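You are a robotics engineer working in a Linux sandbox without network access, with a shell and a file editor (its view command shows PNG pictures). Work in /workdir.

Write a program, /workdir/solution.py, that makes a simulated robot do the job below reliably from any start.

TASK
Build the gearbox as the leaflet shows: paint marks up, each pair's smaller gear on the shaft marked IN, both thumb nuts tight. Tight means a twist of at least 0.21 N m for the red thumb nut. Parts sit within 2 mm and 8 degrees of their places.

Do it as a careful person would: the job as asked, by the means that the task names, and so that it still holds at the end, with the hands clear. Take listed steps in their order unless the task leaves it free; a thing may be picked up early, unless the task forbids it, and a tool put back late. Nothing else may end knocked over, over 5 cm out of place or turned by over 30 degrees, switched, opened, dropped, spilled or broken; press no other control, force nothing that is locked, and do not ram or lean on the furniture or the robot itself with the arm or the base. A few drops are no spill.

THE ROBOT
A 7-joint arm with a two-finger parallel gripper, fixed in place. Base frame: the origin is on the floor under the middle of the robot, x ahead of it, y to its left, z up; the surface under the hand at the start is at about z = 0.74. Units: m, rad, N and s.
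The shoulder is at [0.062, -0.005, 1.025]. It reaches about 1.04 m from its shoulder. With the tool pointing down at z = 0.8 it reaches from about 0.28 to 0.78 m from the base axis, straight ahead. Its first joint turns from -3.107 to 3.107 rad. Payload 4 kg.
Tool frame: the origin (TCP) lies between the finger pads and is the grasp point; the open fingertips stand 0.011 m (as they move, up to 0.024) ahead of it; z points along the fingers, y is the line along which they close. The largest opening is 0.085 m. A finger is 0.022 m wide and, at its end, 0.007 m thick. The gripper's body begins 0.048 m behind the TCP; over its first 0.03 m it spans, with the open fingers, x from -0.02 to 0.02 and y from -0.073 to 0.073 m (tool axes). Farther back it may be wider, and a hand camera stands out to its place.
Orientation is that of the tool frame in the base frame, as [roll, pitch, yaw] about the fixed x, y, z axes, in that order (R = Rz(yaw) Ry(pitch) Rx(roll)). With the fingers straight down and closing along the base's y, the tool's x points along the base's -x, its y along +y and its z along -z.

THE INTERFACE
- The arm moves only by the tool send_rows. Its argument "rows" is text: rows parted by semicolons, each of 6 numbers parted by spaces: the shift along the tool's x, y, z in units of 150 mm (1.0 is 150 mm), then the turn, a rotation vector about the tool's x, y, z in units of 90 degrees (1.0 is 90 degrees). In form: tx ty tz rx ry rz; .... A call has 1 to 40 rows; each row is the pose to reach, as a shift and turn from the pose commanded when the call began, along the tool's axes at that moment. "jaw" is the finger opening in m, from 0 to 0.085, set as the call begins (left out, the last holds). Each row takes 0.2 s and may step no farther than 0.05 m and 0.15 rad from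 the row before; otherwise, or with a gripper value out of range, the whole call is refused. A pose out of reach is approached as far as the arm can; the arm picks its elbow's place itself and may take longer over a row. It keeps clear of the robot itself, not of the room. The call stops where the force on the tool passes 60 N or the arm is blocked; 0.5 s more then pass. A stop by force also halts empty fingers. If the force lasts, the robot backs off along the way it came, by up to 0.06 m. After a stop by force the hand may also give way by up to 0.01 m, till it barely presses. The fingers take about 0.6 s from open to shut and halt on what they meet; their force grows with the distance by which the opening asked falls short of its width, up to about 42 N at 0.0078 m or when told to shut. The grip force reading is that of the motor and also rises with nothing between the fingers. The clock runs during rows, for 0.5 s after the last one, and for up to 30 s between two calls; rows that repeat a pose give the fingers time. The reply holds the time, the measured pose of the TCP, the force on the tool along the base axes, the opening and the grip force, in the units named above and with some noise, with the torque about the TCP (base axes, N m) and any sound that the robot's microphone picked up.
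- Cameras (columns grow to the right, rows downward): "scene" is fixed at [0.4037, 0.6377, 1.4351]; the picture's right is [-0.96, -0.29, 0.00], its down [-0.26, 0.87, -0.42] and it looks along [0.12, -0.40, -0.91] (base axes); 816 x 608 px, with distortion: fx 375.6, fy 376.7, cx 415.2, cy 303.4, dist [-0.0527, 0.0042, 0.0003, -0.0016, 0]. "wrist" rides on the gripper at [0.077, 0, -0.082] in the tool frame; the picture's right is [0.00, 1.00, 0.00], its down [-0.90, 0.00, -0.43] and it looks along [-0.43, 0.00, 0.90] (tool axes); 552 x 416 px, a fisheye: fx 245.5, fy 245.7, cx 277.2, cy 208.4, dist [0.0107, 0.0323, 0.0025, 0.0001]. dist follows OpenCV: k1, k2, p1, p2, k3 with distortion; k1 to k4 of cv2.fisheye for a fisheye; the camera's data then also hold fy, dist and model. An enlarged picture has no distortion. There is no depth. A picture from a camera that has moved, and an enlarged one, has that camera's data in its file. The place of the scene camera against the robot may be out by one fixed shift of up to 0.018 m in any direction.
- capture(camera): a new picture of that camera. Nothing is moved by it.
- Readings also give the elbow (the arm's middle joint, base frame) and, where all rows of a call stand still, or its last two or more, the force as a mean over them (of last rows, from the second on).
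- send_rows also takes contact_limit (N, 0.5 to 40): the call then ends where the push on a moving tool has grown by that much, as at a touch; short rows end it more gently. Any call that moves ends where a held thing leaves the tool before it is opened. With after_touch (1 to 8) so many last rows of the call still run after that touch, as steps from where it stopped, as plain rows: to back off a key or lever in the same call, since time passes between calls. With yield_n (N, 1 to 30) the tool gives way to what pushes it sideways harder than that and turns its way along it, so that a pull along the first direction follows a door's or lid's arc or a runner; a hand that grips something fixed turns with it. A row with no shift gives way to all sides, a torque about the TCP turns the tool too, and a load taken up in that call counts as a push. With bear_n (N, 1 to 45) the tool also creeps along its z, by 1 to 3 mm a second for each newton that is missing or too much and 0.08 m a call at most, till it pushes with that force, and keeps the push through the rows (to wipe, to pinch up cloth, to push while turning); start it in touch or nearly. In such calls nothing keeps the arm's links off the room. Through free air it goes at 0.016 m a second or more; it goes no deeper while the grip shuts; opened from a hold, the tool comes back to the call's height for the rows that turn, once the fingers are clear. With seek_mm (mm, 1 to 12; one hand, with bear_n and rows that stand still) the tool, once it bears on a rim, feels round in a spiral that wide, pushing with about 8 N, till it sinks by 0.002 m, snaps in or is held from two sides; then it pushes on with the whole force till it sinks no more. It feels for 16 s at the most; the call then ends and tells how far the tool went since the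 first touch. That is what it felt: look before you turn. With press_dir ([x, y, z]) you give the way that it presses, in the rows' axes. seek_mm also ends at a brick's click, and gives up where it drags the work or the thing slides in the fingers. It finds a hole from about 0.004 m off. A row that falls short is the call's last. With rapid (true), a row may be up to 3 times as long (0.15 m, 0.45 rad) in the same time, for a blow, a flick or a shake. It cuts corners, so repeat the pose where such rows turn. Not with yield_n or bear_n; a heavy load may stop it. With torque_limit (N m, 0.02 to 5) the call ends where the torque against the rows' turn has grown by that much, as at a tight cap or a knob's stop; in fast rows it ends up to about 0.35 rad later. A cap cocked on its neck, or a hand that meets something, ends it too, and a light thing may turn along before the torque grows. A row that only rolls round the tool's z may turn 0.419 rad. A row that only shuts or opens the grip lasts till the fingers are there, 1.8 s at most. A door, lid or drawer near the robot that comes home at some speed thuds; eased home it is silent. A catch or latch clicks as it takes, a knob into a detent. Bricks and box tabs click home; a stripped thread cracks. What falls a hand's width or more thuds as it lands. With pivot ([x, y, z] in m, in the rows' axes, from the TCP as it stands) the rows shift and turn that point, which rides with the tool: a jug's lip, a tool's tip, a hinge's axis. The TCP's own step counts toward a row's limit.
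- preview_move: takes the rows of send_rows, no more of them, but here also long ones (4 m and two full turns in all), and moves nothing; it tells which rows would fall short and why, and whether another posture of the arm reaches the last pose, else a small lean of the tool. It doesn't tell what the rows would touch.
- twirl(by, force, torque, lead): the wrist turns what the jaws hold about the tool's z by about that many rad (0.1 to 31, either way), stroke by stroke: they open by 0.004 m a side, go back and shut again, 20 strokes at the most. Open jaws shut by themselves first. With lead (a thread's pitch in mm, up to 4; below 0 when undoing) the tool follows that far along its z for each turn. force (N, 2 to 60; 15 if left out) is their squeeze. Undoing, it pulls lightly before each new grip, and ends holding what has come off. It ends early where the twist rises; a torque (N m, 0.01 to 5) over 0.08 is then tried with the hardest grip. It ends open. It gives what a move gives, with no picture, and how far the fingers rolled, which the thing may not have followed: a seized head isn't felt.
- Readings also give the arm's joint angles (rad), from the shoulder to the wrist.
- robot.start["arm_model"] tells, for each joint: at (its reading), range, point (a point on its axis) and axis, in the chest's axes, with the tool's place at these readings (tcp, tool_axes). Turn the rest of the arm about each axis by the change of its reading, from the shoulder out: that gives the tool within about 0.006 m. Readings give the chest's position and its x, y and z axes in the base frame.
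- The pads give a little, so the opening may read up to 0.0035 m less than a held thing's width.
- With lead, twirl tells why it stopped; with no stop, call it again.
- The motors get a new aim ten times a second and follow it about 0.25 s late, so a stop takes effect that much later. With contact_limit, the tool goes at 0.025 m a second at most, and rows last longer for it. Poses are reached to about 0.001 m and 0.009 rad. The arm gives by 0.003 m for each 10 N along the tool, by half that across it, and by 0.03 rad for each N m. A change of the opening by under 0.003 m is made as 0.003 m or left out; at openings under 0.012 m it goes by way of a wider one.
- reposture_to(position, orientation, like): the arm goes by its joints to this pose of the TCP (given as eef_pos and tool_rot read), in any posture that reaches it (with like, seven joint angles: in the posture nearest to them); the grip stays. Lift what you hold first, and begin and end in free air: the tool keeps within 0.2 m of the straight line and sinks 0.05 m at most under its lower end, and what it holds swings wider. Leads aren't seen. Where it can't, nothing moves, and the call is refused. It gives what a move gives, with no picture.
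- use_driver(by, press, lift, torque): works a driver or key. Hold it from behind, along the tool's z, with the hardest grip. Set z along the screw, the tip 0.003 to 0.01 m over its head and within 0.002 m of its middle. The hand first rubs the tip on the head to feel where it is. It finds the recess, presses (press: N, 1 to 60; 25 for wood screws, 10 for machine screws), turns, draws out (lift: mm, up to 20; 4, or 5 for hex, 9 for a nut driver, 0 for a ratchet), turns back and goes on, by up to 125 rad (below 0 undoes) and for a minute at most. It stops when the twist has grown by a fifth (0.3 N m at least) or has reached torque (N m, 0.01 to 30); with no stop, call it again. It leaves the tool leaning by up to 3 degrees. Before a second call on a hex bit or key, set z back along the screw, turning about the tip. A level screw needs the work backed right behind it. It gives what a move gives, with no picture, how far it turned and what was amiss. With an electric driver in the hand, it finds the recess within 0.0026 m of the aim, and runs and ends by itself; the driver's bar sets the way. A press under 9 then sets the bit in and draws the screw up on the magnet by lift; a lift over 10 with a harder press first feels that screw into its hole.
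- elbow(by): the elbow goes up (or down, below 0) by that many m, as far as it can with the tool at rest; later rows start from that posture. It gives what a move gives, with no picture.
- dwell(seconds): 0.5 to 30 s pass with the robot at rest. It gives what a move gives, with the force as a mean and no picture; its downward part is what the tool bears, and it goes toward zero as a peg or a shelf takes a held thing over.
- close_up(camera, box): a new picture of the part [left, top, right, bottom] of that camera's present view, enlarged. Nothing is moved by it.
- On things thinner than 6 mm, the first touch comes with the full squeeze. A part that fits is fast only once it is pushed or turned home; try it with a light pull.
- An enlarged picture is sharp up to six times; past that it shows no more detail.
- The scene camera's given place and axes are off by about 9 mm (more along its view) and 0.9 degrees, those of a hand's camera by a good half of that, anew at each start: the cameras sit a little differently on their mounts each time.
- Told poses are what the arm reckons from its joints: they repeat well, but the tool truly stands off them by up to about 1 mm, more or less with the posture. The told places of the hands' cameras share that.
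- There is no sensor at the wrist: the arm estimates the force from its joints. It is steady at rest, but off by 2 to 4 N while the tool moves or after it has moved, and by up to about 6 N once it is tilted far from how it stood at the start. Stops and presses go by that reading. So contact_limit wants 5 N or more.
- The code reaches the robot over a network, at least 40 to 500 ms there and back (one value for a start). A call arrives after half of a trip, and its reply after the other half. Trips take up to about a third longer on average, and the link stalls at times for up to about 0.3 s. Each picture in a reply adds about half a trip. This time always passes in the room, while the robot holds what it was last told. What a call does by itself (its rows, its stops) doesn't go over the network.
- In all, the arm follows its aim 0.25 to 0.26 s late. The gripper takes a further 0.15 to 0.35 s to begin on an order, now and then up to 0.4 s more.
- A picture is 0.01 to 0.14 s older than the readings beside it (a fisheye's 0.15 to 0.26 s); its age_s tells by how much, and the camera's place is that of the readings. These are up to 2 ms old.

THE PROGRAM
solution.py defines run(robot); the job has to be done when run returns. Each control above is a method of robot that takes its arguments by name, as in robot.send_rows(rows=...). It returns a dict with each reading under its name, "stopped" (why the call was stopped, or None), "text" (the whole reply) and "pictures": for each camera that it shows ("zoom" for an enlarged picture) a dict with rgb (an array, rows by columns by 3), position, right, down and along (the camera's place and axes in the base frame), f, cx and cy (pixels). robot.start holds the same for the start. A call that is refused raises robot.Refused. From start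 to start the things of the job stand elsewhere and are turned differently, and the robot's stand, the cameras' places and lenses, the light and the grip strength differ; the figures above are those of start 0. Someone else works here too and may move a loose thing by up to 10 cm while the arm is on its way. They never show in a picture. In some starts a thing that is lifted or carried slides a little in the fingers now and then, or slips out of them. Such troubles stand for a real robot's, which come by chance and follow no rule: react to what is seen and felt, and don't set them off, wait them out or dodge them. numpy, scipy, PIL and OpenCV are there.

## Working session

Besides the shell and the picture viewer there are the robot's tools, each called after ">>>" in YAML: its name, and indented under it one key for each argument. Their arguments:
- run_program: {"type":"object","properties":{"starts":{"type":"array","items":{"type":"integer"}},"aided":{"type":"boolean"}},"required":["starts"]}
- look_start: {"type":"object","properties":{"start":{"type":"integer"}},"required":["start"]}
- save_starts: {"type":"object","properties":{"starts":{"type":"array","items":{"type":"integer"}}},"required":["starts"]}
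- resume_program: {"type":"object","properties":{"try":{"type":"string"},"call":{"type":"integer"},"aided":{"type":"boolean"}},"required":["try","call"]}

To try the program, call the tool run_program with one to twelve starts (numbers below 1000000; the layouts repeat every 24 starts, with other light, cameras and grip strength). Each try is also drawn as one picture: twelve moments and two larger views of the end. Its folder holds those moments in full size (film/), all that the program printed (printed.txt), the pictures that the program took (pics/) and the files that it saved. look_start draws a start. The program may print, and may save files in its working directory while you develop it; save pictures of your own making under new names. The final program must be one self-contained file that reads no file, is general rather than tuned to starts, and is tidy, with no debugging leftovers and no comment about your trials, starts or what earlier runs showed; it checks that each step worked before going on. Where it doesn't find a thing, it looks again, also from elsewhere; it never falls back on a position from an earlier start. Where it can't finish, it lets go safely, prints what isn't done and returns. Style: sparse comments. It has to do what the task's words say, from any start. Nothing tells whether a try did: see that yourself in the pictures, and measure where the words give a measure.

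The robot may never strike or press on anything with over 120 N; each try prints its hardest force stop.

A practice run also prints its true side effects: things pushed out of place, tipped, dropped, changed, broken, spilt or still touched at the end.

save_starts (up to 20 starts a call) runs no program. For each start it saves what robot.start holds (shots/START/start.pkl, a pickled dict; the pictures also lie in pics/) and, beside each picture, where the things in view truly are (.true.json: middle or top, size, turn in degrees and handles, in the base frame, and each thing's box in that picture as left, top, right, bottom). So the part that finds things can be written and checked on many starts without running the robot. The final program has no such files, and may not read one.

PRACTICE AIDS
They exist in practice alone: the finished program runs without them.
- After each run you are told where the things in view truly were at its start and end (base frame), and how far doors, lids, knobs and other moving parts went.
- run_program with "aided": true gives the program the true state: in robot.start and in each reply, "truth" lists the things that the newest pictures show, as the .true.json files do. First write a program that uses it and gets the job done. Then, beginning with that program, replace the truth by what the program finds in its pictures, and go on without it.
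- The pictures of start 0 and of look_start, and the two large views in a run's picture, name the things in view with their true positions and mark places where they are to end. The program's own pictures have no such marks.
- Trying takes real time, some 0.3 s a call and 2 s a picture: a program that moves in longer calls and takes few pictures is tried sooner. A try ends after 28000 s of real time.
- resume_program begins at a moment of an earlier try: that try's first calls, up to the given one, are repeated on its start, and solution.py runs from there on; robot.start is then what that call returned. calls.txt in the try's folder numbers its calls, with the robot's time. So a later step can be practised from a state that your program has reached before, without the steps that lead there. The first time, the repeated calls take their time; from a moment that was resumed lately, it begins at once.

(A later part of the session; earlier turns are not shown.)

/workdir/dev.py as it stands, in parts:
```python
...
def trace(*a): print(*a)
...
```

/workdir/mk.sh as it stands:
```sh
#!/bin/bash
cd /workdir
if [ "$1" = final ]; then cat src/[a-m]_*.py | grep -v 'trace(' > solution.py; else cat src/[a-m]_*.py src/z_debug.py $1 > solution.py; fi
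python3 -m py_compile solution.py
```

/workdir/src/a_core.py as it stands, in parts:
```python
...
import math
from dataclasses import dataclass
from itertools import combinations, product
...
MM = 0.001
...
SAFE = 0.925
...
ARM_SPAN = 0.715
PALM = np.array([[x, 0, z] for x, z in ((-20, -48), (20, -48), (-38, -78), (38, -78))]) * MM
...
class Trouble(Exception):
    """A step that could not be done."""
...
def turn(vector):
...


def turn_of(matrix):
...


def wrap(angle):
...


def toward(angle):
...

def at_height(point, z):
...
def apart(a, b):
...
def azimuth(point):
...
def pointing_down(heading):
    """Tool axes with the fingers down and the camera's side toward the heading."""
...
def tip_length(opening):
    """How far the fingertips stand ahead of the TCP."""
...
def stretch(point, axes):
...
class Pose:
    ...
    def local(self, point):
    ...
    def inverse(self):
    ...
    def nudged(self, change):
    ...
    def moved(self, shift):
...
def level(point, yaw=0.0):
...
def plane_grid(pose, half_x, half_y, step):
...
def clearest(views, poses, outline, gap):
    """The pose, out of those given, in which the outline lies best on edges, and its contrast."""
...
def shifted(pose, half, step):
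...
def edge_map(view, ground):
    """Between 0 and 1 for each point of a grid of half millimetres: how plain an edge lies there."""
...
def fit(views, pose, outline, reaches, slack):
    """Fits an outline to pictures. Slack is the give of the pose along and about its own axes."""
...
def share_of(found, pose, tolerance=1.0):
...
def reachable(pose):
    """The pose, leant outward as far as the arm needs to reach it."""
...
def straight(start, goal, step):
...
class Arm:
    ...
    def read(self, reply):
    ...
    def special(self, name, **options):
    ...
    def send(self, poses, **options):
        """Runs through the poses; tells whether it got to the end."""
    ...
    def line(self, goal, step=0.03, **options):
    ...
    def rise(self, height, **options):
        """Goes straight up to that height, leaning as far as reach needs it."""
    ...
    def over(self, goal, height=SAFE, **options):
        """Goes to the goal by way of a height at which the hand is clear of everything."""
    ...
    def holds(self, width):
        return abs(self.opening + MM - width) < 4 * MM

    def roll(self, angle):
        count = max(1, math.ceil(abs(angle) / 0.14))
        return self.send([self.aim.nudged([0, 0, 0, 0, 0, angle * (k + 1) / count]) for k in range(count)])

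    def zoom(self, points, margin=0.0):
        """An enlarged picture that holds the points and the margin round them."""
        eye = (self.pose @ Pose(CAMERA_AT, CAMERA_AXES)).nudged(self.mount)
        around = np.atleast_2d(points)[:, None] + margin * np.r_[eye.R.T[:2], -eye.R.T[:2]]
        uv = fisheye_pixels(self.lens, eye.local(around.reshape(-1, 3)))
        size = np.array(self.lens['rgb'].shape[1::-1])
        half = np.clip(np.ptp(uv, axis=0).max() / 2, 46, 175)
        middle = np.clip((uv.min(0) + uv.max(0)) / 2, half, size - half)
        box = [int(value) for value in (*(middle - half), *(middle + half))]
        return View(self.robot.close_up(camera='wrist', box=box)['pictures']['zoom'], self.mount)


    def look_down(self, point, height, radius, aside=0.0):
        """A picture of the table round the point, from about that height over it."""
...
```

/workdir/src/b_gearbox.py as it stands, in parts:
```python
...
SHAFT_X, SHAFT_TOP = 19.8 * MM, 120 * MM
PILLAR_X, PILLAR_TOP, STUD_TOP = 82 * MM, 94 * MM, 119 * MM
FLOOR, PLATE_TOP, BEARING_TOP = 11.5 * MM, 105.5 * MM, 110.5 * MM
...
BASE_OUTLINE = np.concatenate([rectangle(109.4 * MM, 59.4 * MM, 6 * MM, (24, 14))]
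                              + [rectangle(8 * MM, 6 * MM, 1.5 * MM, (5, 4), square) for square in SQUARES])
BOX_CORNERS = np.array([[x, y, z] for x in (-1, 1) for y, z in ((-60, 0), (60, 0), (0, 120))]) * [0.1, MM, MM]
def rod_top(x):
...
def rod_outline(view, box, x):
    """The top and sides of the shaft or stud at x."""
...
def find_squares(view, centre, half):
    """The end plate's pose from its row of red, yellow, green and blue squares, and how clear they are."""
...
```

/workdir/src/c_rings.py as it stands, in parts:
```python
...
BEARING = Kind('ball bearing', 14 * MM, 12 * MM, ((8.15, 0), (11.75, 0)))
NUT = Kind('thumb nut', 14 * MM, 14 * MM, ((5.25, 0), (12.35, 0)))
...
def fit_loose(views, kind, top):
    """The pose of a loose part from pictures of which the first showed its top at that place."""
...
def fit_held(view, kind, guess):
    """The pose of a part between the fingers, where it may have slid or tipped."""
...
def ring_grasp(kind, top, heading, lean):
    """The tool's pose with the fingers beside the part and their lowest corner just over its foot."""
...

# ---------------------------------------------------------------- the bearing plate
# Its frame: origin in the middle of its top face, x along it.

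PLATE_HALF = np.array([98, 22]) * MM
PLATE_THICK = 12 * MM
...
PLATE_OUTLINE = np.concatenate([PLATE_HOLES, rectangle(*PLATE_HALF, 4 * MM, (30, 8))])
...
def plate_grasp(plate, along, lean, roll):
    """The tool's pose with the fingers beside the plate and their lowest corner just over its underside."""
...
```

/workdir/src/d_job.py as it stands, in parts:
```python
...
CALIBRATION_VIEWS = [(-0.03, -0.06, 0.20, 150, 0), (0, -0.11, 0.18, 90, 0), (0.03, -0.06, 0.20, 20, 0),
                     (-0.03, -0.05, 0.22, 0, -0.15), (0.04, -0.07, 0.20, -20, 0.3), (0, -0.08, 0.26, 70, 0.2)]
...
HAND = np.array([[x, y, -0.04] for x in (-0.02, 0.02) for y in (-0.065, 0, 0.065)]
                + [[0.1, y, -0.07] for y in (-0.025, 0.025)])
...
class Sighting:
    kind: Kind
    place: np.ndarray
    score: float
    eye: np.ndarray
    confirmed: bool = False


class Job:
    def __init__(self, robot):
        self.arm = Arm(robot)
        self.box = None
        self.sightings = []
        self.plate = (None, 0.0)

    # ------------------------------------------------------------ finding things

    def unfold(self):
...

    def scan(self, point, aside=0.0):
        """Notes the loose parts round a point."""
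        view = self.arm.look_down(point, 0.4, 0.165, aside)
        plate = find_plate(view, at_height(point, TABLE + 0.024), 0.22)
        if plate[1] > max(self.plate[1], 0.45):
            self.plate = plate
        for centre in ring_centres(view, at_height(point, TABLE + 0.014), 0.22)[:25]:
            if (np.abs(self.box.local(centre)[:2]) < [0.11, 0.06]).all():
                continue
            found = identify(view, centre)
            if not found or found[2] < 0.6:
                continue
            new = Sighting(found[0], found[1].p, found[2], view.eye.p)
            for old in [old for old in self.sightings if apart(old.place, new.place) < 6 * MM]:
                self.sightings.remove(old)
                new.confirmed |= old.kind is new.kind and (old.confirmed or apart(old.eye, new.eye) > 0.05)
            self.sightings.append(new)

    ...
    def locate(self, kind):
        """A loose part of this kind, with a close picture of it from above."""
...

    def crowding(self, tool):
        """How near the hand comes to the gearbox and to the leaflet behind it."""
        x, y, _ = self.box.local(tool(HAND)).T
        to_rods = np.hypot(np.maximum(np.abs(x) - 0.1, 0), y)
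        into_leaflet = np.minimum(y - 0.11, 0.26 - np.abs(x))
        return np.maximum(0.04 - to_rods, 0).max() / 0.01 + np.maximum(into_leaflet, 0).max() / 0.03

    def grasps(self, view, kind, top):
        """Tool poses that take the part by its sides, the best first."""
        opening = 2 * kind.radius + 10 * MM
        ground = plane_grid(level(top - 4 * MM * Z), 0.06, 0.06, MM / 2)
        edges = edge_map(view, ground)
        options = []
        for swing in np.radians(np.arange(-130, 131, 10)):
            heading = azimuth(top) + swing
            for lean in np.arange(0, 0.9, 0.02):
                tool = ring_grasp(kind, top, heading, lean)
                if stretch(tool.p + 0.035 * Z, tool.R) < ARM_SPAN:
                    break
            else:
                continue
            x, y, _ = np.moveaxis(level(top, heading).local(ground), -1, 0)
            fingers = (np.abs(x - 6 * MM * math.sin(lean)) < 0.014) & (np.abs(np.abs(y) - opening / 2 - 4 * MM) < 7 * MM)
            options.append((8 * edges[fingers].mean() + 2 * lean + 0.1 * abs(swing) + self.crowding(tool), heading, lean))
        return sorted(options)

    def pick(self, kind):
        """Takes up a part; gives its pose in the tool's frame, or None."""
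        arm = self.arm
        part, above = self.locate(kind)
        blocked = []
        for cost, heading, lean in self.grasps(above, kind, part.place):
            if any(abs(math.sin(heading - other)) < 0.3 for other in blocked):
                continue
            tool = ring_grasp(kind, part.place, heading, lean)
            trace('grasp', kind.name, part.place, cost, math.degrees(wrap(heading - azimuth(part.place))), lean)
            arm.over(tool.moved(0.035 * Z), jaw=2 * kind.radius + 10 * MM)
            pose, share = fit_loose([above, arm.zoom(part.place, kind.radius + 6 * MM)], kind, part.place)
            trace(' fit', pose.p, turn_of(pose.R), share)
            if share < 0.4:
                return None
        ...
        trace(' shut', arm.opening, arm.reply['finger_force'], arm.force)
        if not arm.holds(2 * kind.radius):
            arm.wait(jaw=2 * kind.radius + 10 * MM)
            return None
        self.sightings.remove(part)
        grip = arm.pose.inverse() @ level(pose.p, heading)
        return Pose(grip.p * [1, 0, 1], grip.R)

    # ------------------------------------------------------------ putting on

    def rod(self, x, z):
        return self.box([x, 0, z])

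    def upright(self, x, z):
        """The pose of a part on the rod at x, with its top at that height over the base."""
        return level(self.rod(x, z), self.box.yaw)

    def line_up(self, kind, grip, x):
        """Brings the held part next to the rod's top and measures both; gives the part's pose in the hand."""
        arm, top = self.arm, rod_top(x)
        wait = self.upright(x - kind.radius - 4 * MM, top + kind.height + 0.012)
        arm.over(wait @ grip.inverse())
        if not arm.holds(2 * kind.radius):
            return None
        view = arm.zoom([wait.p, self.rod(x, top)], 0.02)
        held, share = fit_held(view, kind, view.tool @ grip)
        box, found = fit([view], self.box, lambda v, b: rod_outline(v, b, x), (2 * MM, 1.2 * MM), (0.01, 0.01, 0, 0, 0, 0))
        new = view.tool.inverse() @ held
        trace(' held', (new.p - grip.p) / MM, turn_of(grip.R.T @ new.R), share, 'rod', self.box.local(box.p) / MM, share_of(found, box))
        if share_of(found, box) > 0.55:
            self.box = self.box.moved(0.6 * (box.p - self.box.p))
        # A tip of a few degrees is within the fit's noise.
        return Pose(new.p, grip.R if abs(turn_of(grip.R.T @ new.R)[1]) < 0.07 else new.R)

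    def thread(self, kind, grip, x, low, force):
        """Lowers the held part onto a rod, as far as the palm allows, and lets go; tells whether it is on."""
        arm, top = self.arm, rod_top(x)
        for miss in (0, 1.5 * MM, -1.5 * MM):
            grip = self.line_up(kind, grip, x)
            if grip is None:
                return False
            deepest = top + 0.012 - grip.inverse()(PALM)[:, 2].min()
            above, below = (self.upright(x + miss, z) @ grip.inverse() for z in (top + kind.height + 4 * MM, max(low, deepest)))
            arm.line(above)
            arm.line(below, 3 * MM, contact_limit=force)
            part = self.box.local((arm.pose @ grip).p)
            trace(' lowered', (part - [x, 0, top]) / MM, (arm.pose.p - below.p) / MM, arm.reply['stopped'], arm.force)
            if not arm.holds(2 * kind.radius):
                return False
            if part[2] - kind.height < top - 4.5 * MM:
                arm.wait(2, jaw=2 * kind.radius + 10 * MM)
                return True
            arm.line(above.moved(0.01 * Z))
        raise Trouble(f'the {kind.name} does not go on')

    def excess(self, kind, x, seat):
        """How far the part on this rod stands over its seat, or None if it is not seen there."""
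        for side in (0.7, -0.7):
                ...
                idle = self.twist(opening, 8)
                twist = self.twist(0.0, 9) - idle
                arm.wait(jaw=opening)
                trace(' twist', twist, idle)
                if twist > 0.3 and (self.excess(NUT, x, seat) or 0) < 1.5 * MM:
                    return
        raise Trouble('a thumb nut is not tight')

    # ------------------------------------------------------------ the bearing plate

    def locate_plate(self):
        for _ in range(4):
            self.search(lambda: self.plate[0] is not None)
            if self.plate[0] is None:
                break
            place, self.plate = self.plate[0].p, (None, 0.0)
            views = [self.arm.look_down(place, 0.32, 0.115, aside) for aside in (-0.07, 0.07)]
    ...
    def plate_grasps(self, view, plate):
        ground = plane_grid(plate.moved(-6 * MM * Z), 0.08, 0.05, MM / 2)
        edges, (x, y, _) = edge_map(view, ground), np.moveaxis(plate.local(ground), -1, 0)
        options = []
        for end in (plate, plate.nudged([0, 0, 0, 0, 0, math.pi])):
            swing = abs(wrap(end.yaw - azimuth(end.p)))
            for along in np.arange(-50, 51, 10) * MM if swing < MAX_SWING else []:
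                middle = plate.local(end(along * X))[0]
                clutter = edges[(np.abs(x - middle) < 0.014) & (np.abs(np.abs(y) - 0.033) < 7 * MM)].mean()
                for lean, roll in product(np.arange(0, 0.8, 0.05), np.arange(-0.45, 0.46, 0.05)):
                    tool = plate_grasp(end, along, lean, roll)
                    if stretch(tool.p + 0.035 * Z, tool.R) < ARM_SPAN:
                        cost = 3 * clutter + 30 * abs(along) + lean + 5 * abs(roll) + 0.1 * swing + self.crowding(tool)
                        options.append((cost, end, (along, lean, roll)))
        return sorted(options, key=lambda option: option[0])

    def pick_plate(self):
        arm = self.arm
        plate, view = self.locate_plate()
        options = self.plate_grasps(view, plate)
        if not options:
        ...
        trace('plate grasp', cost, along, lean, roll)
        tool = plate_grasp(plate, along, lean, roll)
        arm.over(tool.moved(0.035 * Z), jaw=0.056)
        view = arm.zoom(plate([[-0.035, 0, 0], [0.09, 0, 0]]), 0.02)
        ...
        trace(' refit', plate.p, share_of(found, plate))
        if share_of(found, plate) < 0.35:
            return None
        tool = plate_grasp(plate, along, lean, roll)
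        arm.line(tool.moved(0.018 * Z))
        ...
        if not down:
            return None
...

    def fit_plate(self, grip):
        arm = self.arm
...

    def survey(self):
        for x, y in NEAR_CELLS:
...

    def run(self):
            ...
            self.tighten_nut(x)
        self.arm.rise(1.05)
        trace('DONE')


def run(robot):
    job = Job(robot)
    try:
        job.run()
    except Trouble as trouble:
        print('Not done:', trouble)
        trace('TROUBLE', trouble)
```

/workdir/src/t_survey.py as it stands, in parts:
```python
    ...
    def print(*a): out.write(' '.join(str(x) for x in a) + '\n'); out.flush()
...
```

```bash
cd /workdir; python3 - <<'E'
import re
def sub(f,a,b,cnt=1):
    s=open(f).read(); assert s.count(a)>=1,(f,a); open(f,'w').write(s.replace(a,b) if cnt==0 else s.replace(a,b,cnt))
def between(f,a,b,new):
    s=open(f).read(); i=s.index(a); j=s.index(b,i) if b else len(s); open(f,'w').write(s[:i]+new+s[j:])
A='src/a_core.py'; D='src/d_job.py'
sub(A,"return abs(self.opening + MM - width) < 4 * MM","return -4 * MM < self.opening - width < 1.3 * MM")
sub(A,"from dataclasses import dataclass","from dataclasses import dataclass, field")
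sub(A,"self.mount)\n\n\n    def look_down","self.mount)\n\n    def look_down")
sub(A,"    def roll(self, angle):",'''    def lower(self, tool):
        """Takes the open fingers down round a thing; tells whether nothing was in their way."""
        self.line(tool.moved(0.018 * Z))
        self.line(tool, 4 * MM, contact_limit=8)
        trace(' down', (self.pose.p - tool.p) / MM, self.reply['stopped'] and 'stop', self.force)
        return self.pose.p[2] < tool.p[2] + 2.2 * MM

    def roll(self, angle):''')
sub(D,"    confirmed: bool = False\n","    confirmed: bool = False\n    failed: list = field(default_factory=list)\n")
sub(D,"        self.plate = (None, 0.0)\n\n    # ---","        self.plate = (None, 0.0)\n        self.taken_from = None\n\n    # ---")
between(D,"    def crowding(self, tool):","    # ------------------------------------------------------------ putting on",'''    def crowding(self, tool):
        """How near the hand comes to the gearbox and to the leaflet that leans behind it."""
        x, y, z = self.box.local(tool(HAND)).T
        to_rods = np.hypot(np.maximum(np.abs(x) - 0.1, 0), y)
        into_leaflet = np.minimum(y - 0.13 - 0.55 * z, 0.33 - np.abs(x))
        return np.maximum(0.04 - to_rods, 0).max() / 0.005 + np.maximum(into_leaflet, 0).max() / 0.04

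    def grasps(self, view, kind, top):
        """Ways to take the part by its sides, as cost, heading, lean and opening, the best first."""
        ground = plane_grid(level(top - 2 * MM * Z), 0.055, 0.055, MM / 2)
        edges = edge_map(view, ground) * (np.linalg.norm(ground - top, axis=2) > kind.radius + 3 * MM)
        options = []
        for swing in np.radians(np.arange(-130, 131, 5)):
            heading = azimuth(top) + swing
            lean = least_lean(kind, top, heading)
            if lean is None:
                continue
            fixed = 2 * lean + 0.1 * abs(swing) + self.crowding(ring_grasp(kind, top, heading, lean))
            x, y, _ = np.moveaxis(level(top, heading).local(ground), -1, 0)
            for gap, narrow in ((4.5 * MM, 0), (2.5 * MM, 0.4)):
                off = np.maximum(np.abs(x + 4 * MM * math.sin(lean)) - 0.011, np.abs(np.abs(y) - kind.radius - gap - 3.5 * MM) - 3.5 * MM)
                clutter = 20 * edges[off < MM].mean() + 4 * edges[off < 5 * MM].mean()
                options.append((fixed + narrow + clutter, heading, lean, 2 * (kind.radius + gap)))
        return sorted(options)

    def shove(self, view, part):
        """Drags a part that the fingers cannot get round into the open, with their tips on its top."""
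        arm, top = self.arm, part.place
        ground = plane_grid(level(top - 2 * MM * Z), 0.055, 0.055, MM / 2)
        edges = edge_map(view, ground) * (np.linalg.norm(ground - top, axis=2) > part.kind.radius + 3 * MM)
        ways = toward(np.arange(24) * math.tau / 24)
        way = min(ways, key=lambda way: edges[np.linalg.norm(ground - top - 0.02 * way, axis=2) < part.kind.radius + 0.012].sum())
        heading = min(azimuth(top) + np.linspace(-1, 1, 5), key=lambda h: self.crowding(Pose(top, pointing_down(h))))
        axes = reachable(Pose(top + 0.05 * Z, pointing_down(heading))).R
        tool = fingertips_on(top + 2 * MM * way, axes)
        trace('SHOVE', part.kind.name, way)
        arm.over(tool.moved(0.02 * Z), jaw=0.0)
        arm.line(tool.moved(2 * MM * Z), 4 * MM, contact_limit=8)
        arm.wait(4, bear_n=7, press_dir=list(-Z @ arm.aim.R))
        arm.line(arm.aim.moved(0.022 * way), 3 * MM, bear_n=7, press_dir=list(-Z @ arm.aim.R))
        arm.aim = arm.pose
        arm.rise(tool.p[2] + 0.03)
        part.failed.clear()

    def pick(self, kind):
        """Takes up a part; gives its pose in the tool's frame, or None."""
        arm = self.arm
        part, above = self.locate(kind)
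        options = [o for o in self.grasps(above, kind, part.place) if all(abs(math.sin(o[1] - h)) > 0.25 for h in part.failed)]
        if not options or len(part.failed) >= 2 or options[0][0] > 6:
            self.shove(above, part)
            return None
        cost, heading, lean, opening = options[0]
        trace('grasp', kind.name, part.place, cost, math.degrees(wrap(heading - azimuth(part.place))), lean, opening)
        arm.over(ring_grasp(kind, part.place, heading, lean).moved(0.035 * Z), jaw=opening)
        pose, share = fit_loose([above, arm.zoom(part.place, kind.radius + 6 * MM)], kind, part.place)
        trace(' fit', pose.p, turn_of(pose.R), share)
        if share > 0.4 and self.take(ring_grasp(kind, pose.p, heading, lean), 2 * kind.radius):
            self.sightings.remove(part)
            grip = arm.pose.inverse() @ level(pose.p, heading)
            return Pose(grip.p * [1, 0, 1], grip.R)
        part.failed.append(heading)
        return None

    def take(self, tool, width):
        """Goes down to the pose and shuts the fingers; tells whether they hold a thing of that width."""
        arm, opening = self.arm, self.arm.opening
        if not arm.lower(tool):
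            return False
        arm.wait(jaw=0.0)
        trace(' shut', arm.opening, arm.reply['finger_force'], arm.force)
        if not arm.holds(width):
            arm.wait(2, jaw=opening)
            return False
        self.taken_from = (arm.pose, width)
        return True

    def let_go(self, width):
        self.arm.wait(2, jaw=width + 10 * MM)
        self.taken_from = None

    def put_back(self):
        """Sets down what the fingers hold where it came from."""
        if self.taken_from and self.arm.holds(self.taken_from[1]):
            tool, width = self.taken_from
            self.arm.over(tool.moved(0.02 * Z), SAFE + 0.02)
            self.arm.line(tool, 4 * MM, contact_limit=8)
            self.let_go(width)

''')
between(D,"    def line_up(self, kind, grip, x):","    # ------------------------------------------------------------ the bearing plate",'''    def line_up(self, kind, grip, x):
        """Brings the held part next to the rod's top and measures both; gives the part's pose in the hand."""
        arm, top = self.arm, rod_top(x)
        for last in (False, True):
            wait = self.upright(x - kind.radius - 4 * MM, top + kind.height + 0.012)
            if not arm.over(wait @ grip.inverse()) and not arm.holds(2 * kind.radius):
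                return None
            view = arm.zoom([wait.p, self.rod(x, top)], 0.02)
            box, found = fit([view], self.box, lambda v, b: rod_outline(v, b, x), (2 * MM, 1.2 * MM), (0.01, 0.01, 0, 0, 0, 0))
            if share_of(found, box) > 0.5:
                self.box = self.box.moved(0.6 * (box.p - self.box.p))
                break
            trace('ROD NOT SEEN', share_of(found, box))
            if not last:
                self.find_box_again()
        held, share = fit_held(view, kind, view.tool @ grip)
        new = view.tool.inverse() @ held
        trace(' held', (new.p - grip.p) / MM, turn_of(grip.R.T @ new.R), share, 'rod', self.box.local(box.p) / MM, share_of(found, box))
        # A tip of a few degrees is within the fit's noise.
        return Pose(new.p, grip.R if abs(turn_of(grip.R.T @ new.R)[1]) < 0.07 else new.R)

    def thread(self, kind, grip, x, low, force):
        """Lowers the held part onto a rod, as far as the palm allows, and lets go; tells whether it is on."""
        arm, top = self.arm, rod_top(x)
        for miss in (0, 1.5 * MM, -1.5 * MM):
            grip = self.line_up(kind, grip, x)
            if grip is None:
                return False
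            deepest = top + 0.012 - grip.inverse()(PALM)[:, 2].min()
            above, below = (self.upright(x + miss, z) @ grip.inverse() for z in (top + kind.height + 4 * MM, max(low, deepest)))
            arm.line(above)
            if arm.holds(2 * kind.radius):
                arm.line(below, 3 * MM, contact_limit=force)
            part = self.box.local((arm.pose @ grip).p)
            trace(' lowered', (part - [x, 0, top]) / MM, (arm.pose.p - below.p) / MM, arm.reply['stopped'] and 'stop', arm.force)
            if not arm.holds(2 * kind.radius):
                return False
            if part[2] - kind.height < top - 4.5 * MM:
                self.let_go(2 * kind.radius)
                return True
            arm.line(above.moved(0.01 * Z))
        self.put_back()
        return False

    def excess(self, kind, x, seat):
        """How far the part on this rod stands over its seat, or None if it is not seen there."""
        for side in (0.7, -0.7, 1.3):
            heading = self.box.yaw + side
            place = self.rod(x, SHAFT_TOP + 0.05) + 0.025 * toward(heading)
            self.arm.over(Pose(place, pointing_down(heading)), place[2])
            view = self.arm.zoom(self.rod(x, seat + 4 * MM), kind.radius + 0.012)
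            poses = [level(self.rod(x, seat + rise), heading) for rise in np.arange(-4, 16, 0.5) * MM]
            outline = kind.outline()
            outline = outline[outline[:, 1, 0] > -0.6]
            pose, score = clearest([view], [p for pose in poses for p in shifted(pose, 0.4 * MM, 0.4 * MM)], outline, 0.4 * MM)
            trace(' seat', kind.name, (self.box.local(pose.p) - [x, 0, seat]) / MM, score)
            if score > 0.5:
                return self.box.local(pose.p)[2] - seat
        return None

    def put_on(self, kind, x, seat, clearance, force=14):
        """Fetches a part and leaves it on the rod at x, where its top belongs at the height of the seat."""
        for _ in range(10):
            grip = self.pick(kind)
            if grip:
                if self.thread(kind, grip, x, seat + clearance, force):
                    return
                place = self.arm.pose.p
                trace('LOST', kind.name, place, self.arm.opening)
                self.arm.rise(SAFE, jaw=2 * kind.radius + 10 * MM)
                if apart(place, self.rod(x, 0)) < 0.05 and self.excess(kind, x, seat) is not None:
                    return
                self.scan(place)
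            trace('AGAIN', kind.name)
        raise Trouble(f'the {kind.name} could not be put on')

    def settle(self, kind, x, top, way):
        """Rubs a part that hangs on its shaft from the side, so that it turns and drops."""
        arm = self.arm
        axes = pointing_down(self.box.yaw + math.pi / 2) @ turn(0.5 * Y)
        tool = fingertips_on(self.box([x, -max(0.75 * kind.radius, 9 * MM), top - (3 * MM if kind.teeth else 0)]), axes, -0.011)
        trace('SETTLE', kind.name)
        arm.over(tool.nudged([0, 0, -0.03, 0, 0, 0]), jaw=0.0)
        arm.line(tool.moved(-2 * MM * Z), 2 * MM, contact_limit=6)
        arm.line(arm.aim.moved(self.box.R @ [5 * MM * way, 0, -MM]), MM)
        arm.line(tool.nudged([0, 0, -0.06, 0, 0, 0]))

    def stack(self, kind, x, seat, clearance):
        self.put_on(kind, x, seat, clearance)
        for way in (1, -1, 1, None):
            excess = self.excess(kind, x, seat)
            if excess is None or excess < 4.2 * MM:
                return
            if way:
                self.settle(kind, x, seat + excess, way)
        raise Trouble(f'the {kind.name} does not go down its shaft')

    def press_bearing(self, x):
        arm = self.arm
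        self.put_on(BEARING, x, BEARING_TOP, PLATE_TOP + BEARING.height + MM - BEARING_TOP)
        for force in (20, 30, 40):
            press = Pose(self.rod(x, BEARING_TOP + tip_length(0.018)), pointing_down(self.box.yaw))
            arm.over(press.moved(0.014 * Z), press.p[2] + 0.025, jaw=0.018)
            arm.line(press.moved(-0.012 * Z), 1.5 * MM, contact_limit=force)
            felt = arm.pose.p[2] - press.p[2]
            trace(' pressed', felt / MM, arm.force, arm.opening, arm.reply['stopped'] and 'stop')
            arm.line(press.moved(0.02 * Z))
            if felt < MM and self.excess(BEARING, x, BEARING_TOP) is not None:
                return
        raise Trouble('a ball bearing is not home')

    def tighten_nut(self, x):
        """Runs the nut down; it is tight when it sits low and the twist rises twice in a row."""
        arm, seat = self.arm, PLATE_TOP + NUT.height
        self.put_on(NUT, x, seat, 0, force=6)
        stops = 0
        for _ in range(10):
            excess = self.excess(NUT, x, seat)
            if excess is None and not stops:
                raise Trouble('a thumb nut is not on its stud')
            if stops >= 2 and (excess or 0) < stops * MM:
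                return
            tool = ring_grasp(NUT, self.rod(x, seat + max(excess or 0, 0)), self.box.yaw, 0)
            arm.over(tool.moved(0.015 * Z), tool.p[2] + 0.03, jaw=2 * NUT.radius + 10 * MM)
            arm.line(tool, 3 * MM, contact_limit=8)
            wrist = arm.reply['joint angles'][6]
            arm.special('twirl', by=22, lead=1.0, torque=0.3, force=20)
            stops = stops + 1 if 'twist' in (arm.reply['stopped'] or '') else 0
            trace(' twirl', stops, arm.reply['fingers rolled'], (arm.pose.p - tool.p) / MM, arm.reply['joint angles'][6] - wrist)
            arm.roll(arm.reply['joint angles'][6] - wrist)
        raise Trouble('a thumb nut is not tight')

''')
sub(D,"    def scan(self, point, aside=0.0):",'''    def find_box_again(self):
        """Measures the end plate anew, in case it was moved."""
        arm = self.arm
        guess, score = find_squares(arm.look_down(self.box.p, 0.42, 0.2), self.box.p, 0.22)
        if score < 0.35:
            return
        views = []
        for x, y, z, heading, lean in CALIBRATION_VIEWS[:3]:
            arm.over(reachable(Pose(guess([x, y, z + 0.02]), pointing_down(guess.yaw + math.radians(heading)) @ turn(lean * Y))))
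            views.append(arm.zoom(guess(BOX_CORNERS), 0.01))
        box, _ = clearest(views, [pose for more in np.radians(np.arange(-4, 5))
                                  for pose in shifted(level(at_height(guess.p, self.box.p[2]), guess.yaw + more), 6 * MM, MM)],
                          BASE_OUTLINE[::2], MM)
        box, found = fit(views, box, end_plate_outline, (2 * MM, 1.2 * MM, MM), (0.01, 0.01, 0, 0, 0, 0.05))
        trace(' box again', self.box.local(box.p) / MM, box.yaw - self.box.yaw, score, share_of(found, box))
        if share_of(found, box) > 0.4:
            self.box = box

    def scan(self, point, aside=0.0):''')
between(D,"        tool = plate_grasp(plate, along, lean, roll)\n        arm.line(tool.moved(0.018","        self.plate = (None, 0.0)\n        grip","")
sub(D,"        if share_of(found, plate) < 0.35:\n            return None\n","        if share_of(found, plate) < 0.35 or not self.take(plate_grasp(plate, along, lean, roll), 2 * PLATE_HALF[1]):\n            self.failed_grasps.append(plate(along * X))\n            return None\n")
sub(D,"        self.taken_from = None\n\n    # ---","        self.failed_grasps = []\n        self.taken_from = None\n\n    # ---")
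sub(D,"                for lean, roll in product(","                clutter += sum(apart(end(along * X), place) < 0.015 for place in self.failed_grasps)\n                for lean, roll in product(")
between(D,"    def fit_plate(self, grip):","    def survey(self):",'''    def line_up_plate(self, grip):
        """Holds the plate next to the rods' tops and measures it; gives its pose in the hand."""
        arm = self.arm
        wait = level(self.box([0, -0.036, SHAFT_TOP + PLATE_THICK + 0.015]), self.box.yaw)
        if not arm.over(wait @ grip.inverse(), SAFE + 0.02) and not arm.holds(2 * PLATE_HALF[1]):
            return None
        view = arm.zoom([wait([-0.035, 0, 0]), wait([0.09, 0, 0]), self.rod(-SHAFT_X, SHAFT_TOP), self.rod(PILLAR_X, STUD_TOP)], 0.015)
        guess = view.tool @ grip
        poses = [guess.nudged([x, 0, z, 0, pitch, 0]) for x in np.arange(-12, 12.1, 0.8) * MM for z in np.arange(-6, 5, 2) * MM
                 for pitch in np.arange(-0.24, 0.25, 0.02)]
        plate, score = clearest([view], poses, PLATE_OUTLINE[::2], 0.8 * MM)
        plate, found = fit([view], plate, PLATE_OUTLINE, (2 * MM, MM, 0.7 * MM), (0.01, 0.01, 0.002, 0.005, 0.05, 0.05))
        new = view.tool.inverse() @ plate
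        trace(' held', (new.p - grip.p) / MM, turn_of(grip.R.T @ new.R), score, share_of(found, plate))
        return new

    def fit_plate(self, grip):
        """Lowers the held plate over the rods onto the pillars and lets go; tells whether it is there."""
        arm, width = self.arm, 2 * PLATE_HALF[1]
        for attempt in range(4):
            if attempt == 1:
                self.find_box_again()
            grip = self.line_up_plate(grip)
            if grip is None:
                return False
            home = self.upright(0, PLATE_TOP)
            above = home.moved((SHAFT_TOP - PILLAR_TOP + 4 * MM) * Z) @ grip.inverse()
            arm.send(straight(arm.aim, above.moved(8 * MM * Z), 0.02) + [above])
            if arm.holds(width):
                arm.line(home.moved(-2 * MM * Z) @ grip.inverse(), 3 * MM, contact_limit=12)
            trace(' lowered', home.local((arm.pose @ grip).p) / MM, turn_of(home.R.T @ (arm.pose @ grip).R), arm.reply['stopped'] and 'stop', arm.force)
            if not arm.holds(width):
                return False
            if home.local((arm.pose @ grip).p)[2] < 6 * MM:
                self.let_go(width)
                return True
            arm.line(above.moved(8 * MM * Z), 0.01)
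        self.put_back()
        return False

    def plate_excess(self):
        """How far each end of the plate stands over its pillar, or None if it is not seen on the rods."""
        home = self.upright(0, PLATE_TOP)
        self.arm.over(Pose(self.box([0.0, -0.045, SHAFT_TOP + 0.13]), pointing_down(self.box.yaw + 1.4)))
        view = self.arm.zoom(home([[-0.1, 0, 0], [0.1, 0, 0]]), 0.02)
        poses = [home.nudged([0, 0, z, 0, pitch, 0]) for z in np.arange(0, 24) * MM for pitch in np.arange(-0.16, 0.17, 0.01)]
        plate, _ = clearest([view], poses, PLATE_OUTLINE[::2], MM)
        plate, found = fit([view], plate, PLATE_OUTLINE, (2 * MM, MM), (0.002, 0.002, 0.01, 0.05, 0.05, 0.01))
        trace(' plate seat', home.local(plate.p) / MM, turn_of(home.R.T @ plate.R), share_of(found, plate))
        return home.local(plate([[-PILLAR_X, 0, 0], [PILLAR_X, 0, 0]]))[:, 2] if share_of(found, plate) > 0.5 else None

    def mount_plate(self):
        arm = self.arm
        for _ in range(8):
            grip = self.pick_plate()
            if grip:
                if self.fit_plate(grip):
                    break
                place = arm.pose.p
                trace('LOST plate', place, arm.opening)
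                arm.rise(SAFE, jaw=0.056)
                if apart(place, self.box.p) < 0.07 and self.plate_excess() is not None:
                    break
                self.scan(place)
            trace('AGAIN plate')
        else:
            raise Trouble('the bearing plate could not be put on')
        for _ in range(4):
            excess = self.plate_excess()
            if excess is None or excess.max() < 3 * MM:
                return
            press = fingertips_on(self.rod((-0.055, 0.055)[excess.argmax()], PLATE_TOP), pointing_down(self.box.yaw))
            arm.over(press.moved((excess.max() + 0.01) * Z), jaw=0.0)
            arm.line(press.moved(-3 * MM * Z), 2 * MM, contact_limit=12)
        raise Trouble('the bearing plate does not sit on its pillars')

''')
between(D,"        self.arm.rise(1.05)\n",None,'''        trace('DONE')


def run(robot):
    job = Job(robot)
    try:
        job.run()
    except (Trouble, robot.Refused) as trouble:
        print('Not done:', trouble)
        trace('TROUBLE', trouble)
        job.put_back()
    job.arm.rise(1.05)
''')
C='src/c_rings.py'
sub(C,"\n\n# ---------------------------------------------------------------- the bearing plate",'''

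def least_lean(kind, top, heading):
    """The least lean with which the arm reaches the part at this heading, or None."""
    for lean in np.arange(0, 0.9, 0.02):
        tool = ring_grasp(kind, top, heading, lean)
        if stretch(tool.p + 0.035 * Z, tool.R) < ARM_SPAN:
            return lean
    return None


def fingertips_on(point, axes, across=None):
    """The tool's pose with the shut fingertips on the point: their lowest edge, or the place across them given."""
    if across is None:
        across = -np.clip(axes[2, 0] / 0.15, -1, 1) * 0.011
    return Pose(point - axes @ [across, 0, tip_length(0)], axes)


# ---------------------------------------------------------------- the bearing plate''')
E
./mk.sh
```

```text
(no output)
```

>>> run_program:
  starts: [25,26,28,30]

```text
start 25: the program ran to its end; ended at 1060 s after 408 calls; force stops 0; side effects: none; picture: runs/018_start25/film.png
truly, at the start (base frame, m): gearbox end plate middle [0.569, 0.261, 0.806], turned -45.0 degrees; bronze bush middle [0.633, 0.032, 0.748], turned -45.0 degrees; bronze bush middle [0.67, 0.055, 0.748], turned -112.0 degrees; small red marked gear middle [0.291, 0.337, 0.75], turned 131.0 degrees; large red marked gear middle [0.341, 0.553, 0.75], turned -45.0 degrees; small yellow marked gear middle [0.262, 0.426, 0.75], turned 9.0 degrees; large yellow marked gear middle [0.41, 0.368, 0.75], turned -45.0 degrees; small green marked gear middle [0.361, 0.304, 0.75], turned -45.0 degrees; large green marked gear middle [0.163, 0.39, 0.746], turned -98.0 degrees; small blue marked gear middle [0.217, 0.326, 0.746], turned -25.0 degrees; large blue marked gear middle [0.404, 0.489, 0.75], turned -45.0 degrees; white marked gear middle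 [0.225, 0.603, 0.746], turned -148.0 degrees; white marked gear middle [0.499, 0.424, 0.75], turned 148.0 degrees; black spacer middle [0.675, -0.01, 0.75], turned -45.0 degrees; black spacer middle [0.769, -0.033, 0.75], turned -45.0 degrees; bearing plate middle [0.855, 0.128, 0.758], turned 44.0 degrees
truly, at the end (base frame, m): gearbox end plate middle [0.569, 0.261, 0.806], turned -45.0 degrees; small red marked gear middle [0.554, 0.275, 0.779], turned 47.0 degrees; large red marked gear middle [0.583, 0.247, 0.779], turned -152.0 degrees; small yellow marked gear middle [0.554, 0.275, 0.791], turned -150.0 degrees; large yellow marked gear middle [0.583, 0.246, 0.791], turned -106.0 degrees; small green marked gear middle [0.554, 0.275, 0.803], turned -150.0 degrees; large green marked gear middle [0.583, 0.247, 0.803], turned 161.0 degrees; small blue marked gear middle [0.555, 0.274, 0.815], turned -110.0 degrees; large blue marked gear middle [0.583, 0.246, 0.815], turned -178.0 degrees; white marked gear middle [0.583, 0.246, 0.827], turned 79.0 degrees; white marked gear middle [0.554, 0.275, 0.827], turned 35.0 degrees; black spacer middle [0.564, 0.251, 0.836], turned 137.0 degrees; bearing plate middle [0.569, 0.26, 0.852], turned -45.0 degrees; small ball bearing middle [0.583, 0.246, 0.857], turned -89.0 degrees; small ball bearing middle [0.555, 0.274, 0.857], turned -15.0 degrees; red thumb nut middle [0.51, 0.318, 0.865], turned -76.0 degrees

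start 26: the program ran to its end; ended at 216 s after 128 calls; force stops 0; side effects: none; picture: runs/018_start26/film.png
truly, at the start (base frame, m): gearbox end plate middle [0.483, 0.301, 0.806], turned -47.0 degrees; bronze bush middle [0.532, 0.068, 0.748], turned -45.0 degrees; bronze bush middle [0.579, 0.114, 0.748], turned -45.0 degrees; small red marked gear middle [0.096, 0.379, 0.746], turned 57.0 degrees; large red marked gear middle [0.321, 0.66, 0.746], turned 22.0 degrees; small yellow marked gear middle [0.204, 0.367, 0.75], turned 24.0 degrees; large yellow marked gear middle [0.304, 0.403, 0.75], turned -45.0 degrees; small green marked gear middle [0.254, 0.34, 0.75], turned -45.0 degrees; large green marked gear middle [0.177, 0.53, 0.75], turned -45.0 degrees; small blue marked gear middle [0.109, 0.45, 0.75], turned -14.0 degrees; large blue marked gear middle [0.27, 0.567, 0.75], turned -92.0 degrees; white marked gear middle [0.044, 0.521, 0.746], turned 124.0 degrees; white marked gear middle [0.36, 0.485, 0.75], turned 163.0 degrees; black spacer middle [0.575, 0.025, 0.75], turned -45.0 degrees; black spacer middle [0.711, -0.021, 0.75], turned 169.0 degrees; bearing plate middle [0.749, 0.169, 0.755], turned -44.0 degrees
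truly, at the end (base frame, m): gearbox end plate middle [0.483, 0.301, 0.806], turned -47.0 degrees; bronze bush middle [0.496, 0.286, 0.768], turned -90.0 degrees; bronze bush middle [0.469, 0.315, 0.768], turned -61.0 degrees; small red marked gear middle [0.406, 0.334, 0.77], turned -56.0 degrees; large red marked gear middle [0.321, 0.66, 0.746], turned 22.0 degrees; small yellow marked gear middle [0.204, 0.367, 0.75], turned 24.0 degrees; large yellow marked gear middle [0.304, 0.403, 0.75], turned -45.0 degrees; small green marked gear middle [0.254, 0.34, 0.75], turned -45.0 degrees; large green marked gear middle [0.177, 0.53, 0.75], turned -45.0 degrees; small blue marked gear middle [0.109, 0.45, 0.75], turned -14.0 degrees; large blue marked gear middle [0.27, 0.567, 0.75], turned -92.0 degrees; white marked gear middle [0.044, 0.521, 0.746], turned 124.0 degrees; white marked gear middle [0.36, 0.485, 0.75], turned 163.0 degrees; black spacer middle [0.575, 0.025, 0.75], turned -45.0 degrees; black spacer middle [0.711, -0.021, 0.75], turned 169.0 degrees; bearing plate middle [0.749, 0.169, 0.755], turned -44.0 degrees
Not done: no small red gear was found

start 28: the program ran to its end; ended at 1287 s after 491 calls; force stops 0; side effects: none; picture: runs/018_start28/film.png
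truly, at the start (base frame, m): gearbox end plate middle [0.613, 0.303, 0.806], turned -47.0 degrees; bronze bush middle [0.668, 0.067, 0.748], turned -45.0 degrees; bronze bush middle [0.787, 0.014, 0.748], turned -154.0 degrees; small red marked gear middle [0.347, 0.37, 0.75], turned -151.0 degrees; large red marked gear middle [0.502, 0.611, 0.746], turned -84.0 degrees; small yellow marked gear middle [0.206, 0.409, 0.746], turned -123.0 degrees; large yellow marked gear middle [0.445, 0.403, 0.75], turned -45.0 degrees; small green marked gear middle [0.396, 0.34, 0.75], turned -45.0 degrees; large green marked gear middle [0.318, 0.53, 0.75], turned -45.0 degrees; small blue marked gear middle [0.286, 0.419, 0.75], turned -90.0 degrees; large blue marked gear middle [0.418, 0.55, 0.75], turned 87.0 degrees; white marked gear middle [0.274, 0.336, 0.746], turned -71.0 degrees; white marked gear middle [0.517, 0.438, 0.75], turned -134.0 degrees; black spacer middle [0.711, 0.025, 0.75], turned -45.0 degrees; black spacer middle [0.783, 0.086, 0.75], turned 89.0 degrees; bearing plate middle [0.841, 0.113, 0.758], turned -45.0 degrees
truly, at the end (base frame, m): gearbox end plate middle [0.613, 0.303, 0.806], turned -47.0 degrees; bronze bush middle [0.6, 0.318, 0.768], turned -82.0 degrees; small red marked gear middle [0.6, 0.318, 0.779], turned 105.0 degrees; large red marked gear middle [0.627, 0.288, 0.779], turned 151.0 degrees; small yellow marked gear middle [0.6, 0.318, 0.791], turned 105.0 degrees; large yellow marked gear middle [0.626, 0.289, 0.791], turned -142.0 degrees; small green marked gear middle [0.6, 0.318, 0.803], turned -142.0 degrees; large green marked gear middle [0.626, 0.289, 0.803], turned -155.0 degrees; small blue marked gear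 middle [0.6, 0.318, 0.815], turned 167.0 degrees; large blue marked gear middle [0.627, 0.289, 0.815], turned -23.0 degrees; white marked gear middle [0.627, 0.289, 0.827], turned -128.0 degrees; white marked gear middle [0.6, 0.318, 0.827], turned 60.0 degrees; bearing plate middle [0.613, 0.303, 0.852], turned -47.0 degrees; small ball bearing middle [0.627, 0.289, 0.857], turned -89.0 degrees; small ball bearing middle [0.6, 0.318, 0.857], turned 176.0 degrees; red thumb nut middle [0.669, 0.243, 0.865], turned -96.0 degrees

start 30: the program ran to its end; ended at 485 s after 267 calls; force stops 0; side effects: gb white1 on the floor; picture: runs/018_start30/film.png
truly, at the start (base frame, m): gearbox end plate middle [0.527, 0.342, 0.806], turned -59.0 degrees; bronze bush middle [0.562, 0.103, 0.748], turned -45.0 degrees; bronze bush middle [0.771, 0.047, 0.748], turned 37.0 degrees; small red marked gear middle [0.156, 0.384, 0.746], turned 135.0 degrees; large red marked gear middle [0.378, 0.637, 0.746], turned -53.0 degrees; small yellow marked gear middle [0.09, 0.46, 0.746], turned -137.0 degrees; large yellow marked gear middle [0.339, 0.439, 0.75], turned -45.0 degrees; small green marked gear middle [0.29, 0.375, 0.75], turned -45.0 degrees; large green marked gear middle [0.143, 0.523, 0.75], turned -77.0 degrees; small blue marked gear middle [0.225, 0.419, 0.75], turned -49.0 degrees; large blue marked gear middle [0.283, 0.589, 0.75], turned 87.0 degrees; white marked gear middle [0.276, 0.502, 0.75], turned -45.0 degrees; white marked gear middle [0.397, 0.497, 0.75], turned -45.0 degrees; black spacer middle [0.605, 0.061, 0.75], turned -45.0 degrees; black spacer middle [0.884, -0.006, 0.746], turned -94.0 degrees; bearing plate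 middle [0.752, 0.215, 0.76], turned -136.0 degrees
truly, at the end (base frame, m): gearbox end plate middle [0.527, 0.342, 0.806], turned -59.0 degrees; bronze bush middle [0.517, 0.359, 0.768], turned -109.0 degrees; small red marked gear middle [0.516, 0.359, 0.779], turned 89.0 degrees; large red marked gear middle [0.537, 0.325, 0.779], turned -180.0 degrees; small yellow marked gear middle [0.516, 0.359, 0.791], turned 90.0 degrees; large yellow marked gear middle [0.537, 0.325, 0.791], turned -165.0 degrees; small green marked gear middle [0.517, 0.359, 0.803], turned 166.0 degrees; large green marked gear middle [0.537, 0.325, 0.803], turned 125.0 degrees; small blue marked gear middle [0.517, 0.358, 0.815], turned -176.0 degrees; large blue marked gear middle [0.537, 0.325, 0.815], turned -41.0 degrees; white marked gear middle [0.517, 0.359, 0.827], turned -172.0 degrees; black spacer middle [0.605, 0.061, 0.75], turned -45.0 degrees; black spacer middle [0.884, -0.006, 0.746], turned -94.0 degrees; bearing plate middle [0.752, 0.215, 0.76], turned -136.0 degrees; small ball bearing middle [0.647, 0.018, 0.75], turned -45.0 degrees; small ball bearing middle [0.718, 0.077, 0.75], turned 153.0 degrees
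Not done: no white gear was found
```

```bash
cd /workdir; cat > ev.sh <<'E'
#!/bin/bash
for d in runs/$1*; do echo "== $d"; grep -E "STOP|LOST|AGAIN|SHOVE|SETTLE|TROUBLE|DONE|NOT SEEN|not there|SOUND|box again|STRAY|RIGHT" $d/out.txt | grep -v twirl | sed 's/; the commanded pose.*//' | cut -c1-170; done
E
chmod +x ev.sh; ./ev.sh 018; grep -B6 LOST runs/018_start26/out.txt runs/018_start30/out.txt -h | cut -c1-200; grep -h -E "twirl |seat thumb|pressed|plate seat" runs/018_start25/out.txt | grep -v STOP
```

```text
== runs/018_start25
[59] AGAIN bronze bush
[61] not there bronze bush [0.6717 0.055  0.751 ]
[199] AGAIN white gear
[284] ROD NOT SEEN 0.2857
[292]  box again [-0.4401  0.3763  0.    ] -0.0003478 0.7081 0.702
[294] ROD NOT SEEN 0.2143
[311] ROD NOT SEEN 0.2143
[319]  box again [0.1104 0.0725 0.    ] 0.0005685 0.7081 0.7542
[321] ROD NOT SEEN 0.3571
[407] DONE
== runs/018_start26
[75] STOP send_rows stopped in row 23: the held thing left the tool
[75] SOUND heard: thud
[75] LOST small red gear [0.436  0.3297 0.9249] 0
[83] AGAIN small red gear
[127] TROUBLE no small red gear was found
== runs/018_start28
[57] not there bronze bush [0.7876 0.0138 0.751 ]
[136] ROD NOT SEEN 0.5
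[144]  box again [0.1219 0.0785 0.    ] 0.0008787 0.728 0.7607
[146] ROD NOT SEEN 0.5
[245] STOP send_rows stopped in row 4: the held thing left the tool
[245] LOST white gear [0.5161 0.438  0.8834] 0.0064
[248] AGAIN white gear
[369] ROD NOT SEEN 0.3214
[377]  box again [0.1456 0.1773 0.    ] -9.211e-05 0.7305 0.6378
[379] ROD NOT SEEN 0.2679
[396] ROD NOT SEEN 0.3929
[404]  box again [-0.0503 -0.1498  0.    ] 9.08e-05 0.7297 0.6965
[406] ROD NOT SEEN 0.4286
[490] DONE
== runs/018_start30
[129] AGAIN small green gear
[131] not there small green gear [0.2904 0.3756 0.754 ]
[213] STOP send_rows stopped in row 26: the held thing left the tool
[213] LOST white gear [0.5242 0.3471 0.9095] 0
[214] SOUND heard: thud, thud
[222] AGAIN white gear
[266] TROUBLE no white gear was found
[69] grasp small red gear [0.0969 0.3788 0.754 ] 0.2639 0 0 0.0378
[71]  fit [0.0963 0.3787 0.7531] [0.0328 0.0249 0.    ] 0.8021
[73]  down [0.2383 0.3981 0.4336] None [-1.   1.8  0.9]
[74]  shut 0.0276 39.2 [-0.1  1.5 -0.9]
[75] STOP send_rows stopped in row 23: the held thing left the tool; the commanded pose is now the measured one
[75] SOUND heard: thud
[75] LOST small red gear [0.436  0.3297 0.9249] 0
--
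[205]  seat white gear [ 0.5636 -0.0482 -0.5   ] 0.7791
[207] grasp white gear [0.3974 0.4971 0.754 ] 0.2548 35 0 0.0522
[209]  fit [0.3976 0.4968 0.7564] [0.0133 0.0065 0.    ] 0.5312
[211]  down [-0.1277  0.0956 -0.635 ] None [ 0.5 -1.2  1.4]
[212]  shut 0.0426 34.9 [ 1.  -1.9  1.3]
[213] STOP send_rows stopped in row 26: the held thing left the tool; the commanded pose is now the measured one
[213] LOST white gear [0.5242 0.3471 0.9095] 0
[275]  plate seat [0.3823 0.283  0.3577] [-0.0225 -0.0024 -0.0026] 0.898
[299]  pressed 0.3332 [-0.8 -1.3  0.7] 0.0177 stop
[326]  pressed -0.06676 [-2.9 -3.8 18.8] 0.0187 None
[343]  seat thumb nut [-0.  -0.6  7.5] 0.5691
[346]  twirl 0 14.49 [ 0.7 -0.1 -2.3] -1.782
[349]  seat thumb nut [-0. -0.  6.] 0.6068
[352]  twirl 0 14.49 [ 0.3  0.  -2.2] -1.665
[355]  seat thumb nut [-0.  -0.   2.5] 0.6709
[358]  twirl 1 9.564 [-0.0114  0.2248 -1.2868] 0.565
[361]  seat thumb nut [ 0.2577 -0.3059  1.    ] 0.533
[364]  twirl 2 0.035 [-0.1114  0.2248  0.0132] -0.134
[367]  seat thumb nut [0.  0.6 1.5] 0.5366
[383]  seat thumb nut [-0.  -0.6  8. ] 0.6674
[386]  twirl 0 14.66 [ 0.  -0.4 -2.1] -1.892
[389]  seat thumb nut [-0.3 -0.3  4.5] 0.6149
[392]  twirl 0 14.49 [ 0.1 -0.5 -1.6] -1.698
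[395]  seat thumb nut [-0.  -0.6  1.5] 0.657
[398]  twirl 1 8.604 [ 0.8256 -0.5903 -1.2868] 0.351
[401]  seat thumb nut [-0.3059 -0.2577 -0.5   ] 0.5983
[404]  twirl 2 0.279 [-0.0744  0.1097  0.2132] -0.31
[407]  seat thumb nut [-0.0482 -0.5636 -0.5   ] 0.6179
```

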